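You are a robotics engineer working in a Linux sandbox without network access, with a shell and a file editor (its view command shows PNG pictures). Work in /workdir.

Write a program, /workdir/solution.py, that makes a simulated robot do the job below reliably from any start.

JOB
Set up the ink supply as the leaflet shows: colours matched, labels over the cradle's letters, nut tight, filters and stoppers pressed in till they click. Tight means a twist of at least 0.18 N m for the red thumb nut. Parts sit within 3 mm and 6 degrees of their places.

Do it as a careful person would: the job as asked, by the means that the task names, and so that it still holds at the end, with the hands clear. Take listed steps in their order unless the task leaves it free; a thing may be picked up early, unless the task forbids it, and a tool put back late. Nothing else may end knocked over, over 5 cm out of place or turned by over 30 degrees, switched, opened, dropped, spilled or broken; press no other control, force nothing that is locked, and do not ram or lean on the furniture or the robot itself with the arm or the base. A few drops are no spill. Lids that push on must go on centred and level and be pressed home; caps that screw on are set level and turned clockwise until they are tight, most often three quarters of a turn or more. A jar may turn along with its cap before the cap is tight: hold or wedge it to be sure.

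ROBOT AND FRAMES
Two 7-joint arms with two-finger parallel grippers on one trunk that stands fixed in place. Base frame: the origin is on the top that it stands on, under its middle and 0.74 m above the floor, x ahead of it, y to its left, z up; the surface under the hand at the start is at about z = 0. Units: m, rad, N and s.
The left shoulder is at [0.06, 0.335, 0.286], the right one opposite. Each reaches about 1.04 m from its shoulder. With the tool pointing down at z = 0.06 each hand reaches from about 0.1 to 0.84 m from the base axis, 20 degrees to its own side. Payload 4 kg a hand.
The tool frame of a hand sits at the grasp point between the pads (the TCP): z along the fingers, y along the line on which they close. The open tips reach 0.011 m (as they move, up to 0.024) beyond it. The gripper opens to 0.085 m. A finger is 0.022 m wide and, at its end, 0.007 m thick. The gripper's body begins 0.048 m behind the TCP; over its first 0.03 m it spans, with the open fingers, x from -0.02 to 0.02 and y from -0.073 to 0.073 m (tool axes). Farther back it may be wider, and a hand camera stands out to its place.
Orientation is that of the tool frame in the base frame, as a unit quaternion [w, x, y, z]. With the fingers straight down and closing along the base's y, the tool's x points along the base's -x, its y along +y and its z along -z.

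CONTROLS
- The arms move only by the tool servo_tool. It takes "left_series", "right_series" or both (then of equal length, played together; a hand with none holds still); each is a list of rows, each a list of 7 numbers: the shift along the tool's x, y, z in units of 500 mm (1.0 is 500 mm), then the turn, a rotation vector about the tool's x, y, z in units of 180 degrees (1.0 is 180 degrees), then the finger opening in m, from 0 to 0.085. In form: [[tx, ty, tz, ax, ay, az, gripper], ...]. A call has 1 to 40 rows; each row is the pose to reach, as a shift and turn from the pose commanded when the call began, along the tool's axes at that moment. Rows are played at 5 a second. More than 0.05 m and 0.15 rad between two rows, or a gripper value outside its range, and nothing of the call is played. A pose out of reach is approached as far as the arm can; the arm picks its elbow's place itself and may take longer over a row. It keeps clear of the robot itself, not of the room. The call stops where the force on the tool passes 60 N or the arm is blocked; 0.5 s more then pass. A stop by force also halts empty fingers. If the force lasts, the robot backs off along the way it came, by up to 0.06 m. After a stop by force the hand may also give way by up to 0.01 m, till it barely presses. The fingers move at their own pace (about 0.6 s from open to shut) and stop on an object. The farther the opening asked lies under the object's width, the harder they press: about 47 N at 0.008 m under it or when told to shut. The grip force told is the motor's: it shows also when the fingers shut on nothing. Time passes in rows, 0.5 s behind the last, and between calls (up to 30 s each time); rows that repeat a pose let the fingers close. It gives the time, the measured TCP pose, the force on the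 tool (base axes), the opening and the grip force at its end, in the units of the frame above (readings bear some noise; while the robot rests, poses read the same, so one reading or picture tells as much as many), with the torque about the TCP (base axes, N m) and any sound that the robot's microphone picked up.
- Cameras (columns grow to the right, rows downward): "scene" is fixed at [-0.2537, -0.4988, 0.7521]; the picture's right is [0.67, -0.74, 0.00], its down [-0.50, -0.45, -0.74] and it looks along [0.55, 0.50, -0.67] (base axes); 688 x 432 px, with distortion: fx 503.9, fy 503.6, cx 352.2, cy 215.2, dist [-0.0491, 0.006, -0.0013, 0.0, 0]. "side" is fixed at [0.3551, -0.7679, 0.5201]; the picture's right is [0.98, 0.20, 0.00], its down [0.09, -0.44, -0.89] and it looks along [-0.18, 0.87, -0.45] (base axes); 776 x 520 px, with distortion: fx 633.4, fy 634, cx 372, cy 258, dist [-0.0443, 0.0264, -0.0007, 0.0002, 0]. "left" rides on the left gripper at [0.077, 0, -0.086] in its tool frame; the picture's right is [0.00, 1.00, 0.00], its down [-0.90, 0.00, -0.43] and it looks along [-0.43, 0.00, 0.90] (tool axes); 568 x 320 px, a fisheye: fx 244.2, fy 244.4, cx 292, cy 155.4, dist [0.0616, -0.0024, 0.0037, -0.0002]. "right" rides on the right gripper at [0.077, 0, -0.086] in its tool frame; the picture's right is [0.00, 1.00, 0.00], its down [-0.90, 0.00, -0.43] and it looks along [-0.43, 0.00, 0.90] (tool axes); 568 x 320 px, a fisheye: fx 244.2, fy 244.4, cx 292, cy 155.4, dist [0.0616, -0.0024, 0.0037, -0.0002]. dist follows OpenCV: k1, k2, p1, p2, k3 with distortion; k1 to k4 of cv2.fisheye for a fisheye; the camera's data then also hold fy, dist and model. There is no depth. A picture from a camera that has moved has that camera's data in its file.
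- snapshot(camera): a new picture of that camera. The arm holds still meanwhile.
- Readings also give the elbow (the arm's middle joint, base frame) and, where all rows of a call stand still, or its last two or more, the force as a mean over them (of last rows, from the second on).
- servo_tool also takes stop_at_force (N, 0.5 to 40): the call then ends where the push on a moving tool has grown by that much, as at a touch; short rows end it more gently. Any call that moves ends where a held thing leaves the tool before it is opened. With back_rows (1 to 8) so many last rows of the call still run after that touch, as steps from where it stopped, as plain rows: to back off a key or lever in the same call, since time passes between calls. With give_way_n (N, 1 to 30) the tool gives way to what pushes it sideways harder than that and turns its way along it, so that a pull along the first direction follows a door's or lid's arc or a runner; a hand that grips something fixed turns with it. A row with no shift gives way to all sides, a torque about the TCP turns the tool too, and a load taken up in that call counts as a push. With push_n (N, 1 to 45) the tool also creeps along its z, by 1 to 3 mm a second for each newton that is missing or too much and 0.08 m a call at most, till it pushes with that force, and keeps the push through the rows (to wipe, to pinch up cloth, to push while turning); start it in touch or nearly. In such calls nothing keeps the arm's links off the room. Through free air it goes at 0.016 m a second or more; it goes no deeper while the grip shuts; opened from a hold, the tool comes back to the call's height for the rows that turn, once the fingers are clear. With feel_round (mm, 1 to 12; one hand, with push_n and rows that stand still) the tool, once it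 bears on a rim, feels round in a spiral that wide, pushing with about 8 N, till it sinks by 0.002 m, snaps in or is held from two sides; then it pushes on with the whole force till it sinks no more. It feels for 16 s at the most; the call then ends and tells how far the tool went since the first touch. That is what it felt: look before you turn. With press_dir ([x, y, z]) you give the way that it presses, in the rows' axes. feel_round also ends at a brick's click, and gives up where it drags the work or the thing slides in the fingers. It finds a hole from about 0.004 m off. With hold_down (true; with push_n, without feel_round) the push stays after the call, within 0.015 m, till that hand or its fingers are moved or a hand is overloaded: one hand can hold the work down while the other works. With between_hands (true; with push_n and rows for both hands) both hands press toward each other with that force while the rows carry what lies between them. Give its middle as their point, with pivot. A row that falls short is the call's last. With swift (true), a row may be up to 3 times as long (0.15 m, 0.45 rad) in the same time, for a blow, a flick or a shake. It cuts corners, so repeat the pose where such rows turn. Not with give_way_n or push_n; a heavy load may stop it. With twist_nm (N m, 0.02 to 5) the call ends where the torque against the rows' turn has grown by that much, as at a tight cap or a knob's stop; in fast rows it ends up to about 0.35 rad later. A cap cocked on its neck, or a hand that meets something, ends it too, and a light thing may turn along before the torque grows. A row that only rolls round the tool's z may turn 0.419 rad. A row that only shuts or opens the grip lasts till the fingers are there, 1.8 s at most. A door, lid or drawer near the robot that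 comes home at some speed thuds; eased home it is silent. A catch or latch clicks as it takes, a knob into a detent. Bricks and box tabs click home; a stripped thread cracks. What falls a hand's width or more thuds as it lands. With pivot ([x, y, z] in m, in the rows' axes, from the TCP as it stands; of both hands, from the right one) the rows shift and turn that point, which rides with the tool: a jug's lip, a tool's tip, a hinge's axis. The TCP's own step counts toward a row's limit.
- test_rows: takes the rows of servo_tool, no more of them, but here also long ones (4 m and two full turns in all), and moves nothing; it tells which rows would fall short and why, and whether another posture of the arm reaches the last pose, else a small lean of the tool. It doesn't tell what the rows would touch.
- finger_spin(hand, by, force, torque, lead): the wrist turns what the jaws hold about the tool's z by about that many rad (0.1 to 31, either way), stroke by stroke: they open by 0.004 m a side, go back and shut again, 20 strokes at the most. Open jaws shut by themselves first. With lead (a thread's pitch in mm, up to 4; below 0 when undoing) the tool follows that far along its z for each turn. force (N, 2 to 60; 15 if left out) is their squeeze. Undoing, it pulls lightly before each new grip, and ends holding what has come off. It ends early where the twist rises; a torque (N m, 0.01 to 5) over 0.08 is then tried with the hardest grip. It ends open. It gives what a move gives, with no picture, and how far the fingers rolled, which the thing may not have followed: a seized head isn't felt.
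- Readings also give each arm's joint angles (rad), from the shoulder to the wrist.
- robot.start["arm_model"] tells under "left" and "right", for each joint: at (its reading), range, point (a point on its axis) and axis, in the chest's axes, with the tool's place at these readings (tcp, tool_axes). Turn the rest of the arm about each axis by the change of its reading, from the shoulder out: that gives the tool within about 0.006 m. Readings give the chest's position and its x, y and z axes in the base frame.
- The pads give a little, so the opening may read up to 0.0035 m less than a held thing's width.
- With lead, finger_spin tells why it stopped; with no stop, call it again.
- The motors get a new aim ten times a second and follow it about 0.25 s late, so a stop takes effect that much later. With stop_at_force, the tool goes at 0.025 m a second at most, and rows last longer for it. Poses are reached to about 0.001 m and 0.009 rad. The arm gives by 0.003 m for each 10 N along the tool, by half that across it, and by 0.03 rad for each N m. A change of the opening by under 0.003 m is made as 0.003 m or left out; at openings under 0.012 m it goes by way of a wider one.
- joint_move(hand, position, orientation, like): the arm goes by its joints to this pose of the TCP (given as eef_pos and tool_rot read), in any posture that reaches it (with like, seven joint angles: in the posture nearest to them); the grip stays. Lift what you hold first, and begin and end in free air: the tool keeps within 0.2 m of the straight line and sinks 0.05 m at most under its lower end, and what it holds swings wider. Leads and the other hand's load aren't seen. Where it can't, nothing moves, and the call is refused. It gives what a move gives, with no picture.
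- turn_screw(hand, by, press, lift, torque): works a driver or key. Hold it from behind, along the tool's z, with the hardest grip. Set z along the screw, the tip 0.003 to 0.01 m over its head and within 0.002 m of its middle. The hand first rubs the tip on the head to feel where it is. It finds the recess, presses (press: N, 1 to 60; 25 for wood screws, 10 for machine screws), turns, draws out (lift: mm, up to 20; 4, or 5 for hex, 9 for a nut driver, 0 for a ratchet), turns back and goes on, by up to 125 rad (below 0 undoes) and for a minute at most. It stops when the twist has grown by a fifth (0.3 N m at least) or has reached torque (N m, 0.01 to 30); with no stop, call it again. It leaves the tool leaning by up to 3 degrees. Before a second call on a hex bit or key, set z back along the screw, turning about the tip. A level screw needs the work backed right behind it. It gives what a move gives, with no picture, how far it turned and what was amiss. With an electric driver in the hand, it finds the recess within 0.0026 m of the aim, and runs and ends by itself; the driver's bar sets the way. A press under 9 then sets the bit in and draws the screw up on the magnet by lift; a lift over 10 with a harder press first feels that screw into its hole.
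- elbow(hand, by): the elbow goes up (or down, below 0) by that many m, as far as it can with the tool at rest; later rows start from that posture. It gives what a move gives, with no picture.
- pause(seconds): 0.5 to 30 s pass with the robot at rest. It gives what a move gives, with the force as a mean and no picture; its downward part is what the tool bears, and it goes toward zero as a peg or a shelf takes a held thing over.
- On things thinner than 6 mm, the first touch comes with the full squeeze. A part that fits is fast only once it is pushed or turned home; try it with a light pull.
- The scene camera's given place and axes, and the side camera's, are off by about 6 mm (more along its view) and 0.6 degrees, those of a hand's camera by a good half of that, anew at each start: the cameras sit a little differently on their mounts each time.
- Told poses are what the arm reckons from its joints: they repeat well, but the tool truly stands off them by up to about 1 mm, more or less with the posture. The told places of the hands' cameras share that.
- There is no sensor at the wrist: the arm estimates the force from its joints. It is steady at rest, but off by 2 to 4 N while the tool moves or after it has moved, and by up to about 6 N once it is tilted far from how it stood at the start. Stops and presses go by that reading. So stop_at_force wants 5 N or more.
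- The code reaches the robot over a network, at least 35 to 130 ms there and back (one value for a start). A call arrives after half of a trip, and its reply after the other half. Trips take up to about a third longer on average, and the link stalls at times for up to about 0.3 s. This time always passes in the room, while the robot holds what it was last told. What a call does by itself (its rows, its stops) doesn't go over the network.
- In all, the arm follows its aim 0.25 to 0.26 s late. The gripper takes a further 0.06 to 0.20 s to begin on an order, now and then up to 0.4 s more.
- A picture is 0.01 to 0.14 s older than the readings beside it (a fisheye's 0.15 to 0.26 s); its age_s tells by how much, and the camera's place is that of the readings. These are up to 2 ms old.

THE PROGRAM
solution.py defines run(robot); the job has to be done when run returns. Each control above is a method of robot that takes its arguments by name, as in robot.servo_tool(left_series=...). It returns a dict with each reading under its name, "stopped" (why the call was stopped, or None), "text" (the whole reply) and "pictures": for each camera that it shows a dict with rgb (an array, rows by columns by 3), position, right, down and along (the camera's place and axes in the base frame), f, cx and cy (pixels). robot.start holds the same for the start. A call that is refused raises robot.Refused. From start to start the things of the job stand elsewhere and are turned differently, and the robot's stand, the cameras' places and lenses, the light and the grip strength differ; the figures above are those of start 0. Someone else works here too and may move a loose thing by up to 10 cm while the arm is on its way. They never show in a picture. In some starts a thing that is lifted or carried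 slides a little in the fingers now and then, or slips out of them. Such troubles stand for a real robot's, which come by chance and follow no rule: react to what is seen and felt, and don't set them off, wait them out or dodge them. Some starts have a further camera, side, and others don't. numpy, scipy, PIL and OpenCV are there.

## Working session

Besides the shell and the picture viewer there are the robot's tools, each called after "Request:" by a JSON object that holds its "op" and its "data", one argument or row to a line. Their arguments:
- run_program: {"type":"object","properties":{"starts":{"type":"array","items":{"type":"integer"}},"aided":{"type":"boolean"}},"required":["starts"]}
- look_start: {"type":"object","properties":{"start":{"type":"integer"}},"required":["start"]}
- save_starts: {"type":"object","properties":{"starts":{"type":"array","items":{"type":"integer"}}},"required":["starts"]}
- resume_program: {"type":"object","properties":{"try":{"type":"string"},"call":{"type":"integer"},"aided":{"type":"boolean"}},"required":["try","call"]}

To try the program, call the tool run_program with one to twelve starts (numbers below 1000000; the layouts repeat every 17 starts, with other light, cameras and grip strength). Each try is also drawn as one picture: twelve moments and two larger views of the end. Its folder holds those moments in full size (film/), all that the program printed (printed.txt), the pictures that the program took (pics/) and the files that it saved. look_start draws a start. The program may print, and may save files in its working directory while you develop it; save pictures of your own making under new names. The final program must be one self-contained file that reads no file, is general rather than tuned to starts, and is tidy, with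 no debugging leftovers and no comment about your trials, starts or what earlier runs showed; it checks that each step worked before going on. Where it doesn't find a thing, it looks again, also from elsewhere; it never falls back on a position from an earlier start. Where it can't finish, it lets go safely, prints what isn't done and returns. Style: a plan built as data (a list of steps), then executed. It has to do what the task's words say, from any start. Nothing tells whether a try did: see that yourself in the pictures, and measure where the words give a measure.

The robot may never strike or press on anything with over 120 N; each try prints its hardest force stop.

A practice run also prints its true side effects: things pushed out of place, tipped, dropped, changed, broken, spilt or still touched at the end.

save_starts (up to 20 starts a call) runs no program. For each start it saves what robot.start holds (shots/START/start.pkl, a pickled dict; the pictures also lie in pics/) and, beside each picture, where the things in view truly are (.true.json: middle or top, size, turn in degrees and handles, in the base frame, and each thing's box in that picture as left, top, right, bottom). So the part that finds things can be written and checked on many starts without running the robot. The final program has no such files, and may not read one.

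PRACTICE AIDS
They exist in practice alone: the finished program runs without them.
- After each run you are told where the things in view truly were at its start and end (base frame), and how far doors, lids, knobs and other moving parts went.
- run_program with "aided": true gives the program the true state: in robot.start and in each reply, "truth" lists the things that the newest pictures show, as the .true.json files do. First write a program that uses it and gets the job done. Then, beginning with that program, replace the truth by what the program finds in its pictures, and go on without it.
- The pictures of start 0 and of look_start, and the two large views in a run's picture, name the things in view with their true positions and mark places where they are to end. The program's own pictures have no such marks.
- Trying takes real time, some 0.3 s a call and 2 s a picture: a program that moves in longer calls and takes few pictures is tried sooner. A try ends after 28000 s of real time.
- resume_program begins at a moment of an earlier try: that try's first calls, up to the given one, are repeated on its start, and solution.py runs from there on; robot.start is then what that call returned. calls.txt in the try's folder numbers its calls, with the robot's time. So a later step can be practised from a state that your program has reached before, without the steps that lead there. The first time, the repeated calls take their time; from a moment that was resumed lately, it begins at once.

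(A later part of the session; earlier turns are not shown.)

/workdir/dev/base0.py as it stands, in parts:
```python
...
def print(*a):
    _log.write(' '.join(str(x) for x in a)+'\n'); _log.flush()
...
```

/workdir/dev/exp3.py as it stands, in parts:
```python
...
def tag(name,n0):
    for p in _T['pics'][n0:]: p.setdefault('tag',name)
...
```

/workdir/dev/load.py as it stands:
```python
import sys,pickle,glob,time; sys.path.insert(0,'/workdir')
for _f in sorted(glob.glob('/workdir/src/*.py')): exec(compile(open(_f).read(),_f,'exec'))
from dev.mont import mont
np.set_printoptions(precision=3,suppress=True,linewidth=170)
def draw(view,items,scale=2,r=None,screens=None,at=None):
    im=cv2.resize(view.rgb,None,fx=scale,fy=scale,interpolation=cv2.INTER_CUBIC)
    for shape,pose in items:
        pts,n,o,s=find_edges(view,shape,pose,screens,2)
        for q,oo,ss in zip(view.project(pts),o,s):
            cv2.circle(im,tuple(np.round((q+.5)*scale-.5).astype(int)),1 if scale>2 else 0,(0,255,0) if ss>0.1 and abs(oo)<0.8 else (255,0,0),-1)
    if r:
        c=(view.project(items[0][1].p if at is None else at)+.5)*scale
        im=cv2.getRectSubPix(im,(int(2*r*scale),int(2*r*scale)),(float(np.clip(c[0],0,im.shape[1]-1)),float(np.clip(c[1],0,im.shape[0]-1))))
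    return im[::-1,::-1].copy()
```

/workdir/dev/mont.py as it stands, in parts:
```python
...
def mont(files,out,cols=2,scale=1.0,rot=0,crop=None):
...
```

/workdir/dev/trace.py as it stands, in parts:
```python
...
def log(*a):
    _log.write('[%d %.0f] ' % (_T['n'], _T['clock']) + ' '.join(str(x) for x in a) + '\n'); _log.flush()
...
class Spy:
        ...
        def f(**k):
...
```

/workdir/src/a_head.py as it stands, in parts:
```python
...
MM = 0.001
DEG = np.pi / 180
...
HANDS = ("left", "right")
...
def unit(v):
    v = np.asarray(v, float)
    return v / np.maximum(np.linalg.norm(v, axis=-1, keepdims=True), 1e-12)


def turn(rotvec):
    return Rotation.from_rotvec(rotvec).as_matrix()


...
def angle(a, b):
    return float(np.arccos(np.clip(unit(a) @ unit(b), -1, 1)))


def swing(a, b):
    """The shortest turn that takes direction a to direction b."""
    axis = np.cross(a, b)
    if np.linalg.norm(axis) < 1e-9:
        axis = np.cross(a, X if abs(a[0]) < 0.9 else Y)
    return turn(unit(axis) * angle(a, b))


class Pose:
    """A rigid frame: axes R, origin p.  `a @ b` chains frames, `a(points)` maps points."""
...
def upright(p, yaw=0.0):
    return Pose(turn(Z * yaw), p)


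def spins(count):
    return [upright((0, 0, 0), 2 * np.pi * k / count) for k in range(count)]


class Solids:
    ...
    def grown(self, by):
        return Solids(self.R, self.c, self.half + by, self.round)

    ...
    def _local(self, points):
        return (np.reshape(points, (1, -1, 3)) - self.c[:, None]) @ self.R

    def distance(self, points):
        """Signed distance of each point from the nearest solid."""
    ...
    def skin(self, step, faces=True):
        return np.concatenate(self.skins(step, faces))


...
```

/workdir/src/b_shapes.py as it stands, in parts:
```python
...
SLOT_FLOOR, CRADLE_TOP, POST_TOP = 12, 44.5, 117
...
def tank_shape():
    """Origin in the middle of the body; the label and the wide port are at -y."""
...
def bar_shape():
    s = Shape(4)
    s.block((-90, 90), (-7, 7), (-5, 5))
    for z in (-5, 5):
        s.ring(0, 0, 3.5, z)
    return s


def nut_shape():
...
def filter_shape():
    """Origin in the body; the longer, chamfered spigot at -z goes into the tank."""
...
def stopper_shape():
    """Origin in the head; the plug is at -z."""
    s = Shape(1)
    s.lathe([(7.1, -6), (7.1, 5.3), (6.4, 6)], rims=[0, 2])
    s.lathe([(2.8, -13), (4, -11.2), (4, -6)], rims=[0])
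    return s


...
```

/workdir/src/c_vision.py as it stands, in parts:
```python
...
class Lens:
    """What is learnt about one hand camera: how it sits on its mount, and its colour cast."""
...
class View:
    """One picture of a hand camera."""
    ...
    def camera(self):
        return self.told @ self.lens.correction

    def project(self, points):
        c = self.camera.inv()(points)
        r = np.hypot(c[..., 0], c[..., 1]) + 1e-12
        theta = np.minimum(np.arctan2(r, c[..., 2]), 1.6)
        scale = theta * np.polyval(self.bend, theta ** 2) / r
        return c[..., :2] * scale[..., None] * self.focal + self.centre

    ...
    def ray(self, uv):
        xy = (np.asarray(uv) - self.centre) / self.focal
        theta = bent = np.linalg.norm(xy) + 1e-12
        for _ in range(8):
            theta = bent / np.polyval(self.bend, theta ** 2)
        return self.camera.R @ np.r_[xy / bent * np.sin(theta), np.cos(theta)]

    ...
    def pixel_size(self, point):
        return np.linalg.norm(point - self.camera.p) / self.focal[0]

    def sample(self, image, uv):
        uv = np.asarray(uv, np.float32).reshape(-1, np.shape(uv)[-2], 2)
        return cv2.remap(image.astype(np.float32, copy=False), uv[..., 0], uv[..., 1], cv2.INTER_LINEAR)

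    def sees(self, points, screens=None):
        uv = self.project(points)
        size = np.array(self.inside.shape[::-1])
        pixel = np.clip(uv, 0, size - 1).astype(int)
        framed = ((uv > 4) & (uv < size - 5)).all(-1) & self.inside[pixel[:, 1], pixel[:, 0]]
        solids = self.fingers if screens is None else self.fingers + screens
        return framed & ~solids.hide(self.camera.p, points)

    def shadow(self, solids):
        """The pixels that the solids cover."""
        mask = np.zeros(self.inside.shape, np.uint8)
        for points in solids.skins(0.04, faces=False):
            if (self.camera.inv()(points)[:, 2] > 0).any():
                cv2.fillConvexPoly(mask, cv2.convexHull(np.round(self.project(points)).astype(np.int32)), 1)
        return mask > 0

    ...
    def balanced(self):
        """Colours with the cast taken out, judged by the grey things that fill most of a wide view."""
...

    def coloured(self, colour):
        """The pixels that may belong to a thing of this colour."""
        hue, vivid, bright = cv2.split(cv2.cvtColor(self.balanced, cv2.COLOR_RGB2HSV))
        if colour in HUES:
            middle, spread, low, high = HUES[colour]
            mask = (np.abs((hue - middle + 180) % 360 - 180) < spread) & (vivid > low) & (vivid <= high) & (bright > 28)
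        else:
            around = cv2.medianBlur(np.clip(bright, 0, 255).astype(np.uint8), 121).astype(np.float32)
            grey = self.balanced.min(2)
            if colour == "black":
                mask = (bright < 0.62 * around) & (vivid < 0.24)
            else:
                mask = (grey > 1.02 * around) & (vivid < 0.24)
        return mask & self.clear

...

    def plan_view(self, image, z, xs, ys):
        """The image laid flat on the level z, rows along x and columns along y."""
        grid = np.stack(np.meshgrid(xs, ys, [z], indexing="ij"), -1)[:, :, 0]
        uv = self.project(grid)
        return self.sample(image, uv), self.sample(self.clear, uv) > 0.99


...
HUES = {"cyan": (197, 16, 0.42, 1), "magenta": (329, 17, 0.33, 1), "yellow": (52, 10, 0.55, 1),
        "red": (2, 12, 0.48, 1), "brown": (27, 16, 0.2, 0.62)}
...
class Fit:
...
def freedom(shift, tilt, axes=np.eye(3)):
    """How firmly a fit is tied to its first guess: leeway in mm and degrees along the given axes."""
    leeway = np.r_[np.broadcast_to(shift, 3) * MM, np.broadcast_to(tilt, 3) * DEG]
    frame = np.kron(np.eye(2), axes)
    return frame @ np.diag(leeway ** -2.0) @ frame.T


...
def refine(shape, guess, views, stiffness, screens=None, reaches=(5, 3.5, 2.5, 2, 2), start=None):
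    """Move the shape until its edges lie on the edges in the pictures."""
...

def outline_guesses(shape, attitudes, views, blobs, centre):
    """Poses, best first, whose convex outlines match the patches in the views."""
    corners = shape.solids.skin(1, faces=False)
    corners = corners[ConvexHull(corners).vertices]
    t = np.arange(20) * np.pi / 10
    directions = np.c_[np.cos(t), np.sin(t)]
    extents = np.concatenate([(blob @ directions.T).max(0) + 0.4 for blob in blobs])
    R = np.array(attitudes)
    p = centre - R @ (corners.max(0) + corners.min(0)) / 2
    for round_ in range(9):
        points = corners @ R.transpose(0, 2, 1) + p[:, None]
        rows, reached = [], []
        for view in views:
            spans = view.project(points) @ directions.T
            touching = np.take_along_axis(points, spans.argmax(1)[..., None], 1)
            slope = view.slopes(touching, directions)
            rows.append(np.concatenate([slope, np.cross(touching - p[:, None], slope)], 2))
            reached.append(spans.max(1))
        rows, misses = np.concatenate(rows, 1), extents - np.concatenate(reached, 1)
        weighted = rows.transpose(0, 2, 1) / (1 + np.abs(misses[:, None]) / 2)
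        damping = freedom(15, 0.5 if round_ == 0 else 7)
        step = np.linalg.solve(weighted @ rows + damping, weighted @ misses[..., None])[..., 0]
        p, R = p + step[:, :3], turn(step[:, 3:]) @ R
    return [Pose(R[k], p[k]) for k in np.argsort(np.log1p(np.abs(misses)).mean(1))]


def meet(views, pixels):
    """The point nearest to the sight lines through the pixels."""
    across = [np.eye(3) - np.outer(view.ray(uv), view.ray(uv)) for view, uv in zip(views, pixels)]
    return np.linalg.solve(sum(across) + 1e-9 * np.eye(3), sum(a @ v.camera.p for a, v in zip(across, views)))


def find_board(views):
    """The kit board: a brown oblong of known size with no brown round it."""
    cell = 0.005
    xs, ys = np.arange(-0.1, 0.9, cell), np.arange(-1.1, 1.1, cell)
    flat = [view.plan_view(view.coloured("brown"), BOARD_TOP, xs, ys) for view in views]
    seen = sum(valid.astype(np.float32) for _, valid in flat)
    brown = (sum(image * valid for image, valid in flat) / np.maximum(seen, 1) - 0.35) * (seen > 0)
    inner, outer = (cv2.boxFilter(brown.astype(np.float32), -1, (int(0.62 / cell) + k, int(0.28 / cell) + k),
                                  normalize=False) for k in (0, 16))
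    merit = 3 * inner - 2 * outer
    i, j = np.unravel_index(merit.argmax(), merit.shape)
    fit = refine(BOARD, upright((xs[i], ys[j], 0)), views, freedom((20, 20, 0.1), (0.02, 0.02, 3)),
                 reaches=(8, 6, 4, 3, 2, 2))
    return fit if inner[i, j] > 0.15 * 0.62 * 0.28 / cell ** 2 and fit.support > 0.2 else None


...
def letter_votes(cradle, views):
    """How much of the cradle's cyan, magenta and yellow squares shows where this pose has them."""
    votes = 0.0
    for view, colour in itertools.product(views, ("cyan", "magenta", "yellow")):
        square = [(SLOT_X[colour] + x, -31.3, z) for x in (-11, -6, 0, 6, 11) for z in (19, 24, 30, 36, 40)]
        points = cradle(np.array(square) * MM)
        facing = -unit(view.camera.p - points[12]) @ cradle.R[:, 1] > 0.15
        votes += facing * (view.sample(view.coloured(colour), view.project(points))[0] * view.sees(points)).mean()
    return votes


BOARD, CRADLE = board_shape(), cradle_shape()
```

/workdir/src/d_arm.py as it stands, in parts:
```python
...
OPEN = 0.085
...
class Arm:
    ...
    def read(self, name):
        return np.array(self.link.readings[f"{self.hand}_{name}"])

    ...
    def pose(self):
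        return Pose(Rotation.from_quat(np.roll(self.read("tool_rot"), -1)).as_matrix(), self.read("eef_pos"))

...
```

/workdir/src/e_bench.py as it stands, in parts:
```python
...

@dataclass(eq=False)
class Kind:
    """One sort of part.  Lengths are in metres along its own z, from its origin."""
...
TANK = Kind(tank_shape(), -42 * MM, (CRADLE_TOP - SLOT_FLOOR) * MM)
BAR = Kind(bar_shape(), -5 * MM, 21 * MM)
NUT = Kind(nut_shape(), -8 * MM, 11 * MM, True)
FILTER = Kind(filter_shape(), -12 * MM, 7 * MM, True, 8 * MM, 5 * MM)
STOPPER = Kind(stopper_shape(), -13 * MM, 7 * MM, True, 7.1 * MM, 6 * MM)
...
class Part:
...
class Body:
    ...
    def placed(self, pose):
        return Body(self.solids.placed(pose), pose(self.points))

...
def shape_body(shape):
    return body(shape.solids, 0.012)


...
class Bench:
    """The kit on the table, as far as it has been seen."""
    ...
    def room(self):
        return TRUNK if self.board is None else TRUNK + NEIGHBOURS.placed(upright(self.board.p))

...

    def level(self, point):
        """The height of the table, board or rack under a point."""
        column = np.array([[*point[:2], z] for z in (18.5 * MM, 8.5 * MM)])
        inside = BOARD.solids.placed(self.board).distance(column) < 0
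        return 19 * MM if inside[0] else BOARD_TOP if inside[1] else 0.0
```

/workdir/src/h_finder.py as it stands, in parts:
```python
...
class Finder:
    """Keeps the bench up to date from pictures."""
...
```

```bash
cd /workdir && cat > dev/ds.py <<'E'
exec(open('/workdir/dev/load.py').read())
KINDS=[TANK,BAR,NUT,FILTER,STOPPER]
def things(p):
    T=p['truth']; return T if isinstance(T,list) else T['things']
def dataset(run):
    L=pickle.load(open(f'/workdir/runs/{run}/log.pkl','rb')); s=pickle.load(open(f'/workdir/runs/{run}/end.pkl','rb'))
    lens={}
    for h,a in zip(HANDS,s['arms']): lens[h]=Lens(); lens[h].error=a[0]
    V=[]
    for p in L:
        v=View(p,lens[p['cam']],min(p['opening'],OPEN)); v.tag=p.get('tag'); v.hand=p['cam']; v.n=p['n']; V.append(v); v.balanced
    b=Bench(); b.board,b.cradle=Pose(*s['board']),Pose(*s['cradle'])
    truth={}
    for p in L:
        for t in things(p): truth[(t['name'],tuple(t['centre']))]=t
    return b,V,list(truth.values())
RUNS=['015_start%d'%k for k in (18,19,21,26,30)]
def crop(v,point,r,scale,img=None):
    im=v.rgb if img is None else img
    c=v.project(np.array(point)); im=cv2.getRectSubPix(im,(2*r,2*r),(float(np.clip(c[0],0,567)),float(np.clip(c[1],0,319))))
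    return cv2.resize(im,None,fx=scale,fy=scale,interpolation=cv2.INTER_CUBIC)
E
cat > dev/t12.py <<'E'
exec(open('/workdir/dev/ds.py').read())
ims=[]
for run in RUNS:
    b,V,T=dataset(run); row=[]
    for name,r,sc in (('black ink tank',80,.8),('black stopper',32,2),('air filter',32,2)):
        vs=[v for v in V if isinstance(v.tag,tuple) and v.tag[0]==name][:8 if 'filter' in name else 2]
        while len(vs)<2: vs.append(None)
        row+=[crop(v,v.tag[1],r,sc) if v else np.zeros((128,128,3),np.uint8) for v in vs]
    ims+=row
mont(ims,'tmp/a.png',12)
E
python3 dev/t12.py
```

```text
(no output)
```

View /workdir/tmp/a.png

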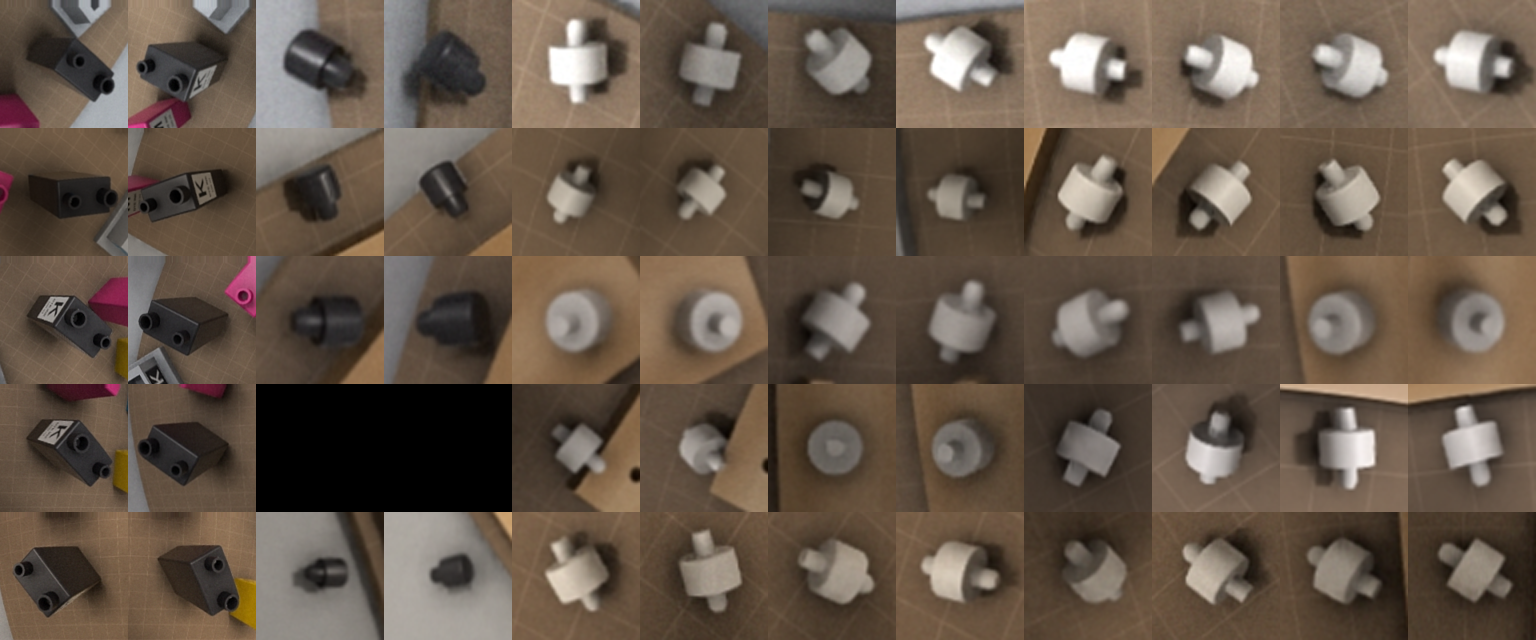

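```bash
cd /workdir && python3 - <<'E'
p='src/c_vision.py'; s=open(p).read()
a=s.index('    def coloured(self, colour):'); b=s.index('    def plan_view(')
s=s[:a]+'''    @lru_cache(64)
    def likeness(self, colour, size=0.0):
        """For each pixel, from 0 to 1, how much it looks like a thing of this colour and at most this size."""
        hue, vivid, bright = cv2.split(cv2.cvtColor(self.balanced, cv2.COLOR_RGB2HSV))
        if colour in HUES:
            middle, spread, low, high = HUES[colour]
            like = (np.abs((hue - middle + 180) % 360 - 180) < spread) & (vivid > low) & (vivid <= high) & (bright > 28)
            return like.astype(np.float32)
        kernel = np.ones((int(size * self.focal[0] / max(self.told.p[2] - 0.02, 0.08)) | 1,) * 2, np.uint8)
        if colour == "white":
            contrast = cv2.morphologyEx(np.log(self.balanced[..., 2] + 8), cv2.MORPH_TOPHAT, kernel)
        else:
            contrast = cv2.morphologyEx(np.log(self.balanced[..., 0] + 8), cv2.MORPH_BLACKHAT, kernel)
        return np.clip((contrast - 0.15) / 0.3, 0, 1) * np.clip((0.32 - vivid) / 0.12, 0, 1)

'''+s[b:]
s=s.replace('''    def plan_view(self, image, z, xs, ys):
        """The image laid flat on the level z, rows along x and columns along y."""
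        grid = np.stack(np.meshgrid(xs, ys, [z], indexing="ij"), -1)[:, :, 0]
        uv = self.project(grid)
        return self.sample(image, uv), self.sample(self.clear, uv) > 0.99
''','''    def plan_view(self, image, z, xs, ys, veil=False):
        """The image laid flat on the level z, rows along x and columns along y; and where that is valid."""
        grid = np.stack(np.meshgrid(xs, ys, [z], indexing="ij"), -1)[:, :, 0]
        uv = self.project(grid)
        return self.sample(image, uv), self.sample(self.clear & ~np.asarray(veil), uv) > 0.99
''')
s=s.replace('view.coloured("brown")','view.likeness("brown")').replace('view.coloured(colour)','view.likeness(colour)')
a=s.index('def outline_guesses('); b=s.index('def meet(')
s=s[:a]+'''def in_front(view, screens, point):
    """The pixels that are hidden by what stands nearer to the camera than the point."""
    eye = view.camera.p
    return view.shadow(screens.near(eye, np.linalg.norm(point - eye)).grown(1.5 * MM)) | ~view.clear


def silhouettes(shape, attitudes, point, evidence, slack):
    """(score, pose) for each attitude, shifted to where its silhouette covers the most evidence in each view.

    `evidence` pairs each view with an image that is above zero on the thing and below zero beside it."""
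    skins = [skin[ConvexHull(skin).vertices] for skin in shape.solids.skins(1, faces=False)]
    middle = (np.concatenate(skins).max(0) + np.concatenate(skins).min(0)) / 2
    points, cuts = np.concatenate(skins) - middle, np.cumsum([len(skin) for skin in skins])[:-1]
    radius, scores, pixels = np.linalg.norm(points, axis=1).max(), 0, []
    for view, image in evidence:
        size, centre = view.pixel_size(point), view.project(point)
        zoom = min(1.0, 22 * size / radius)
        half, leeway = int(1.25 * radius / size * zoom) + 1, int(slack / size * zoom) + 1
        window = np.c_[zoom * np.eye(2), half + leeway - zoom * centre]
        patch = cv2.warpAffine(cv2.GaussianBlur(image, (0, 0), 0.4 / zoom), window, (2 * (half + leeway) + 1,) * 2)
        best = []
        for corners in (view.project(points @ attitudes.transpose(0, 2, 1) + point) - centre) * zoom + half:
            stencil = np.zeros((2 * half + 1,) * 2, np.uint8)
            for piece in np.split(np.round(16 * corners).astype(np.int32), cuts):
                cv2.fillConvexPoly(stencil, cv2.convexHull(piece), 1, shift=4)
            _, score, _, place = cv2.minMaxLoc(cv2.matchTemplate(patch, stencil.astype(np.float32), cv2.TM_CCORR))
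            best.append((score * (size / zoom) ** 2, *place))
        scores = scores + np.array(best)[:, 0]
        pixels.append(centre + (np.array(best)[:, 1:] - leeway) / zoom)
    views = [view for view, _ in evidence]
    return [(scores[k], Pose(attitudes[k], meet(views, [uv[k] for uv in pixels], point) - attitudes[k] @ middle))
            for k in np.argsort(-scores)[:12]]


def coverage(shape, pose, evidence):
    """How well the silhouette parts the thing's colour from its surroundings: 1 at best, 0 by chance."""
    inner, outer = [], []
    for view, image in evidence:
        covered, ringed = (view.shadow(shape.solids.grown(by).placed(pose)) for by in (-0.3 * MM, 3.5 * MM))
        inner.append(image[covered & (image != 0)])
        outer.append(image[ringed & ~covered & (image != 0)])
    inner, outer = np.concatenate(inner), np.concatenate(outer)
    return float(inner.mean() - outer.mean()) if len(inner) > 10 and len(outer) > 10 else 0.0


'''+s[b:]
s=s.replace('''def meet(views, pixels):
    """The point nearest to the sight lines through the pixels."""
    across = [np.eye(3) - np.outer(view.ray(uv), view.ray(uv)) for view, uv in zip(views, pixels)]
    return np.linalg.solve(sum(across) + 1e-9 * np.eye(3), sum(a @ v.camera.p for a, v in zip(across, views)))
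''','''def meet(views, pixels, near):
    """The point nearest to the sight lines through the pixels; `near` decides what they leave open."""
    across = [np.eye(3) - np.outer(view.ray(uv), view.ray(uv)) for view, uv in zip(views, pixels)]
    return np.linalg.solve(sum(across) + 0.01 * np.eye(3), sum(a @ v.camera.p for a, v in zip(across, views)) + 0.01 * near)
''')
open(p,'w').write(s)

p='src/e_bench.py'; s=open(p).read()
a=s.index('@dataclass(eq=False)\nclass Kind'); b=s.index('@dataclass(eq=False)\nclass Part')
s=s[:a]+'''def attitudes(count, *tips):
    """Each of the turns (about x and y, in degrees) by which a part may be tipped, at so many headings."""
    tipped = Rotation.from_euler("xy", tips, degrees=True).as_matrix()
    return np.array([spin.R @ R for R in tipped for spin in spins(count)])


@dataclass(eq=False)
class Kind:
    """One sort of part.  Lengths are in metres along its own z, from its origin."""
    shape: Shape
    attitudes: np.ndarray   # how it may be found lying
    twin: Pose              # the turn that leaves it looking nearly the same
    size: float             # a width that no straight-sided patch of it exceeds
    foot: float             # its lower end
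    depth: float            # how far it goes in, from the first touch to its seat
    radius: float = 0.0     # of the piece that the fingers take, if it is round
    half: float = 0.0       # half the length of that piece

    @property
    def round(self):
        return self.radius > 0


HALF_TURN, OVERTURN = Pose(turn(np.pi * Z)), Pose(turn(np.pi * X))
PLUG_ATTITUDES = np.r_[attitudes(1, (0, 0), (0, 180)), attitudes(18, (0, 65), (0, 90), (0, 115))]
TANK = Kind(tank_shape(), attitudes(24, (0, 0), (0, 58), (0, 90), (55, 0), (90, 0)), HALF_TURN, 0.1,
            -42 * MM, (CRADLE_TOP - SLOT_FLOOR) * MM)
BAR = Kind(bar_shape(), attitudes(60, (0, 0), (90, 0), (0, 15), (0, 32)), None, 0.03, -5 * MM, 21 * MM)
NUT = Kind(nut_shape(), np.r_[attitudes(1, (0, 0)), attitudes(12, (0, 25), (0, 60), (0, 90))], None, 0.04,
           -8 * MM, 11 * MM, 13.7 * MM, 8 * MM)
FILTER = Kind(filter_shape(), PLUG_ATTITUDES, OVERTURN, 0.026, -12 * MM, 7 * MM, 8 * MM, 5 * MM)
STOPPER = Kind(stopper_shape(), PLUG_ATTITUDES, None, 0.026, -13 * MM, 7 * MM, 7.1 * MM, 6 * MM)


'''+s[b:]
open(p,'w').write(s)
E
cat >> src/h_finder.py <<'E'

    def candidates(self, part, views):
        """Points, likeliest first, at which the views agree on a patch of the part's colour that nothing explains."""
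        kind, board, cell = part.kind, self.bench.board.p, 0.003
        xs, ys = board[0] + np.arange(-0.4, 0.26, cell), board[1] + np.arange(-0.62, 0.56, cell)
        known = self.bench.screens(part).grown(3 * MM)
        images = [(view, view.likeness(part.colour, kind.size), view.shadow(known)) for view in views]
        found = []
        for z in (0.025, 0.055) if kind is TANK else (0.008, 0.017, 0.026, 0.06, 0.112):
            flat = [view.plan_view(image, z, xs, ys, veil) for view, image, veil in images]
            merit = sum(image * valid for image, valid in flat) / (sum(valid for _, valid in flat) + 1.0)
            merit = cv2.GaussianBlur(merit, (0, 0), (0.011 if kind in (TANK, BAR) else 0.004) / cell)
            for i, j in np.argwhere((merit == cv2.dilate(merit, np.ones((7, 7)))) & (merit > 0.08)):
                found.append((merit[i, j], np.array([xs[i], ys[j], z])))
        points, solids = [], self.bench.room().grown(-0.02) + self.bench.screens(part)
        for _, point in sorted(found, key=lambda item: -item[0]):
            if solids.distance([point])[0] > 0 and all(np.linalg.norm((point - p)[:2]) > 0.4 * kind.size for p in points):
                points.append(point)
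        return points[:8]

    def rested(self, kind, pose):
        """The pose laid exactly on the surface under it, or None if it does not stand or lie flat there."""
        axis = np.argmax(np.abs(pose.R[2]))
        up = pose.R[:, axis] * np.sign(pose.R[2, axis])
        if kind.round and axis < 2:
            up = unit(Z - pose.R[:, 2] * pose.R[2, 2])
        R = swing(up, Z) @ pose.R
        under = -(shape_body(kind.shape).points @ R[2]).min()
        if kind.round:
            under = kind.half if axis == 2 else kind.radius
        heights = self.bench.levels(pose.p) + under
        z = heights[np.abs(heights - pose.p[2]).argmin()]
        return Pose(R, (*pose.p[:2], z)) if angle(up, Z) < 8 * DEG and abs(z - pose.p[2]) < 4 * MM else None

    def recognise(self, part, views, point, slack):
        """The best fit of the part within `slack` of the point, scored by its edges and its colour together."""
        kind, screens = part.kind, self.bench.screens(part)
        views = sorted((view for view in views if view.sees(point[None], screens)[0]), key=lambda view: view.pixel_size(point))[:3]
        if len(views) < 2:
            return Fit(upright(point), 0.0, 0)
        evidence = [(view, (view.likeness(part.colour, kind.size) - 0.4) * ~in_front(view, screens, point)) for view in views]

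        def scored(guess, stiffness):
            fit = refine(kind.shape, guess, views, stiffness, screens, (4, 3, 2.5, 2, 2))
            return Fit(fit.pose, fit.support * np.sqrt(max(coverage(kind.shape, fit.pose, evidence), 0)), fit.count)

        def polished(guess):
            fit = scored(guess, freedom(4, 8))
            flat = self.rested(kind, fit.pose)
            flat = flat and scored(flat, freedom((4, 4, 0.1), (0.1, 0.1, 8)))
            return Fit(flat.pose, flat.support, flat.count) if flat and flat.support > 0.85 * fit.support else fit

        guesses = [pose for _, pose in silhouettes(kind.shape, kind.attitudes, point, evidence, slack)]
        best = max((scored(guess, freedom(4, 8)) for guess in guesses[:8]), key=lambda fit: fit.support)
        fits = [polished(best.pose @ twin) for twin in (Pose(), kind.twin) if twin]
        self.last = fits
        return max(fits, key=lambda fit: fit.support)
E
python3 - <<'E'
p='/workdir/src/e_bench.py'; s=open(p).read()
a=s.index('    def level(self')
s=s[:a]+'''    def levels(self, point):
        """The heights of the table, and of the board, rack or rests, at or next to a point."""
        solids = BOARD.solids.placed(self.board)
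        near = (np.abs(solids._local(point)[:, 0, :2]) < solids.half[:, :2] + 0.04).all(1)
        return np.r_[0, (solids.c[:, 2] + solids.half[:, 2])[near]]
'''
open(p,'w').write(s)
E
cat > dev/t13.py <<'E'
exec(open('/workdir/dev/ds.py').read())
COL=("cyan","magenta","yellow","black")
def kit():
    return [Part(c+' ink tank',TANK,c) for c in COL]+[Part('clamp bar',BAR,'white'),Part('red thumb nut',NUT,'red')]+[Part('air filter',FILTER,'white') for _ in range(4)]+[Part(c+' stopper',STOPPER,c) for c in COL]
def middle(part):
    P=shape_body(part.kind.shape).points; return part.pose((P.max(0)+P.min(0))/2)
def err(part,T):
    c=middle(part); t=min((t for t in T if t['name']==part.name),key=lambda t:np.linalg.norm(c-t['centre']))
    s='err %s tilt %.0f/%.0f'%(((c-t['centre'])*1000).round(1),angle(part.pose.R[:,2],Z)/DEG,t['tilt'])
    if not part.kind.round: s+=' yaw %.1f/%.0f'%(part.pose.yaw/DEG,t['yaw'])
    return s
if __name__=='__main__':
  for run in [RUNS[int(a)] for a in sys.argv[1:]]:
    b,V,T=dataset(run); b.parts=kit(); fd=Finder(None,b); S=[v for v in V if v.tag in('sweep','lens')]; print('==',run,len(S))
    for part in b.parts:
        t=time.time(); C=fd.candidates(part,S); t1=time.time()-t
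        fits=[fd.recognise(part,S,c,0.09 if part.kind is BAR else 0.25*part.kind.size) for c in C[:3]]
        if not fits: print(part.name,'NONE'); continue
        part.pose=max(fits,key=lambda f:f.support).pose
        print('%-17s'%part.name,len(C),np.array([f.support for f in fits]).round(2),err(part,T),'%.1f %.1f'%(t1,time.time()-t))
E
python3 dev/t13.py 0 2
```

```text
== 015_start18 14
cyan ink tank     4 [0.27 0.02 0.09] err [-10.4  -6.8  23.3] tilt 62/54 yaw -177.6/-170 0.3 2.0
magenta ink tank  4 [0.21 0.06 0.16] err [ 1.1  2.4 25.8] tilt 1/0 yaw 123.0/-54 0.3 2.2
yellow ink tank   3 [0.36 0.07 0.03] err [ 0.6 -1.5  1.1] tilt 0/0 yaw 5.4/5 0.3 2.4
black ink tank    8 [0.14 0.15 0.4 ] err [1.8 1.9 0.8] tilt 0/0 yaw -89.9/-90 0.3 2.5
clamp bar         8 [0.02 0.   0.  ] err [-40.4 103.4 117.4] tilt 18/0 yaw -80.3/-90 0.6 2.7
red thumb nut     8 [0.52 0.11 0.16] err [ 1.3 -1.1  1. ] tilt 0/0 0.5 1.4
air filter        8 [0.53 0.49 0.23] err [ 0.1 -0.8  1.1] tilt 90/91 0.8 2.1
air filter        8 [0.49 0.23 0.27] err [ 1.4 -0.5  1.1] tilt 90/91 0.7 2.0
air filter        8 [0.23 0.27 0.46] err [ 0.5 -1.9  1. ] tilt 90/91 0.8 2.2
air filter        8 [0.23 0.27 0.2 ] err [ 6.   1.1 -1.4] tilt 124/91 0.8 2.2
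cyan stopper      8 [0.49 0.44 0.41] err [ 1.1 -0.7  0.1] tilt 90/91 0.6 1.5
magenta stopper   8 [0.44 0.11 0.09] err [ 0.3 -0.5  1. ] tilt 80/91 0.6 1.7
yellow stopper    8 [0.46 0.22 0.  ] err [ 0.4 -0.8  0.1] tilt 90/91 0.6 1.8
black stopper     8 [0.17 0.42 0.16] err [ 1.1 -0.7  1.1] tilt 90/91 0.7 2.0
== 015_start21 14
cyan ink tank     4 [0.44 0.1  0.05] err [-0.4  1.2 -0.1] tilt 0/0 yaw -103.8/-104 0.2 2.2
magenta ink tank  3 [0.43 0.03 0.05] err [ 0.1  1.1 -0.2] tilt 0/0 yaw 168.1/168 0.2 2.1
yellow ink tank   2 [0.51 0.06] err [ 0.1  1.4 -0.2] tilt 0/0 yaw 40.1/40 0.2 1.5
black ink tank    8 [0.13 0.1  0.13] err [ 90.6 202.  -17.2] tilt 87/0 yaw 89.5/-90 0.2 2.2
clamp bar         8 [0.07 0.11 0.  ] err [ 89.5 304.6  89.4] tilt 37/0 yaw -161.9/-90 0.4 2.2
red thumb nut     8 [0.53 0.38 0.14] err [ 2.5  0.5 -0.6] tilt 10/0 0.4 1.3
air filter        8 [0.58 0.58 0.19] err [ 0.7  0.7 -0.2] tilt 90/91 0.6 1.8
air filter        8 [0.58 0.19 0.42] err [ 1.9 -1.4 -1.2] tilt 75/91 0.6 1.9
air filter        8 [0.19 0.42 0.16] err [ 0.7  0.5 -0.8] tilt 0/0 0.6 2.0
air filter        8 [0.19 0.16 0.4 ] err [-0.4 -1.5 -0.7] tilt 12/0 0.6 2.0
cyan stopper      8 [0.47 0.4  0.23] err [ 0.7 -1.   0. ] tilt 90/91 0.5 1.7
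magenta stopper   8 [0.55 0.41 0.26] err [ 0.4 -1.   0. ] tilt 90/91 0.5 1.7
yellow stopper    8 [0.48 0.33 0.04] err [-0.1 -0.2  0. ] tilt 90/91 0.5 1.9
black stopper     8 [0.14 0.14 0.54] err [ 0.9 -1.2 -0.4] tilt 90/91 0.6 1.9
```

```bash
cd /workdir && cat > dev/t14.py <<'E'
exec(open('/workdir/dev/t13.py').read().split("if __name__")[0])
ims=[]
for k in (0,2):
    b,V,T=dataset(RUNS[k]); S=[v for v in V if v.tag in('sweep',)]
    for v in (S[1],S[4]):
        g=lambda x:np.repeat((x*255).astype(np.uint8)[...,None],3,2)
        ims+=[v.rgb,g(v.likeness('white',0.03)*v.clear),g(v.likeness('black',0.1)*v.clear)]
mont([i[::-1,::-1].copy() for i in ims],'tmp/a.png',3,0.85)
E
python3 dev/t14.py
```

```text
(no output)
```

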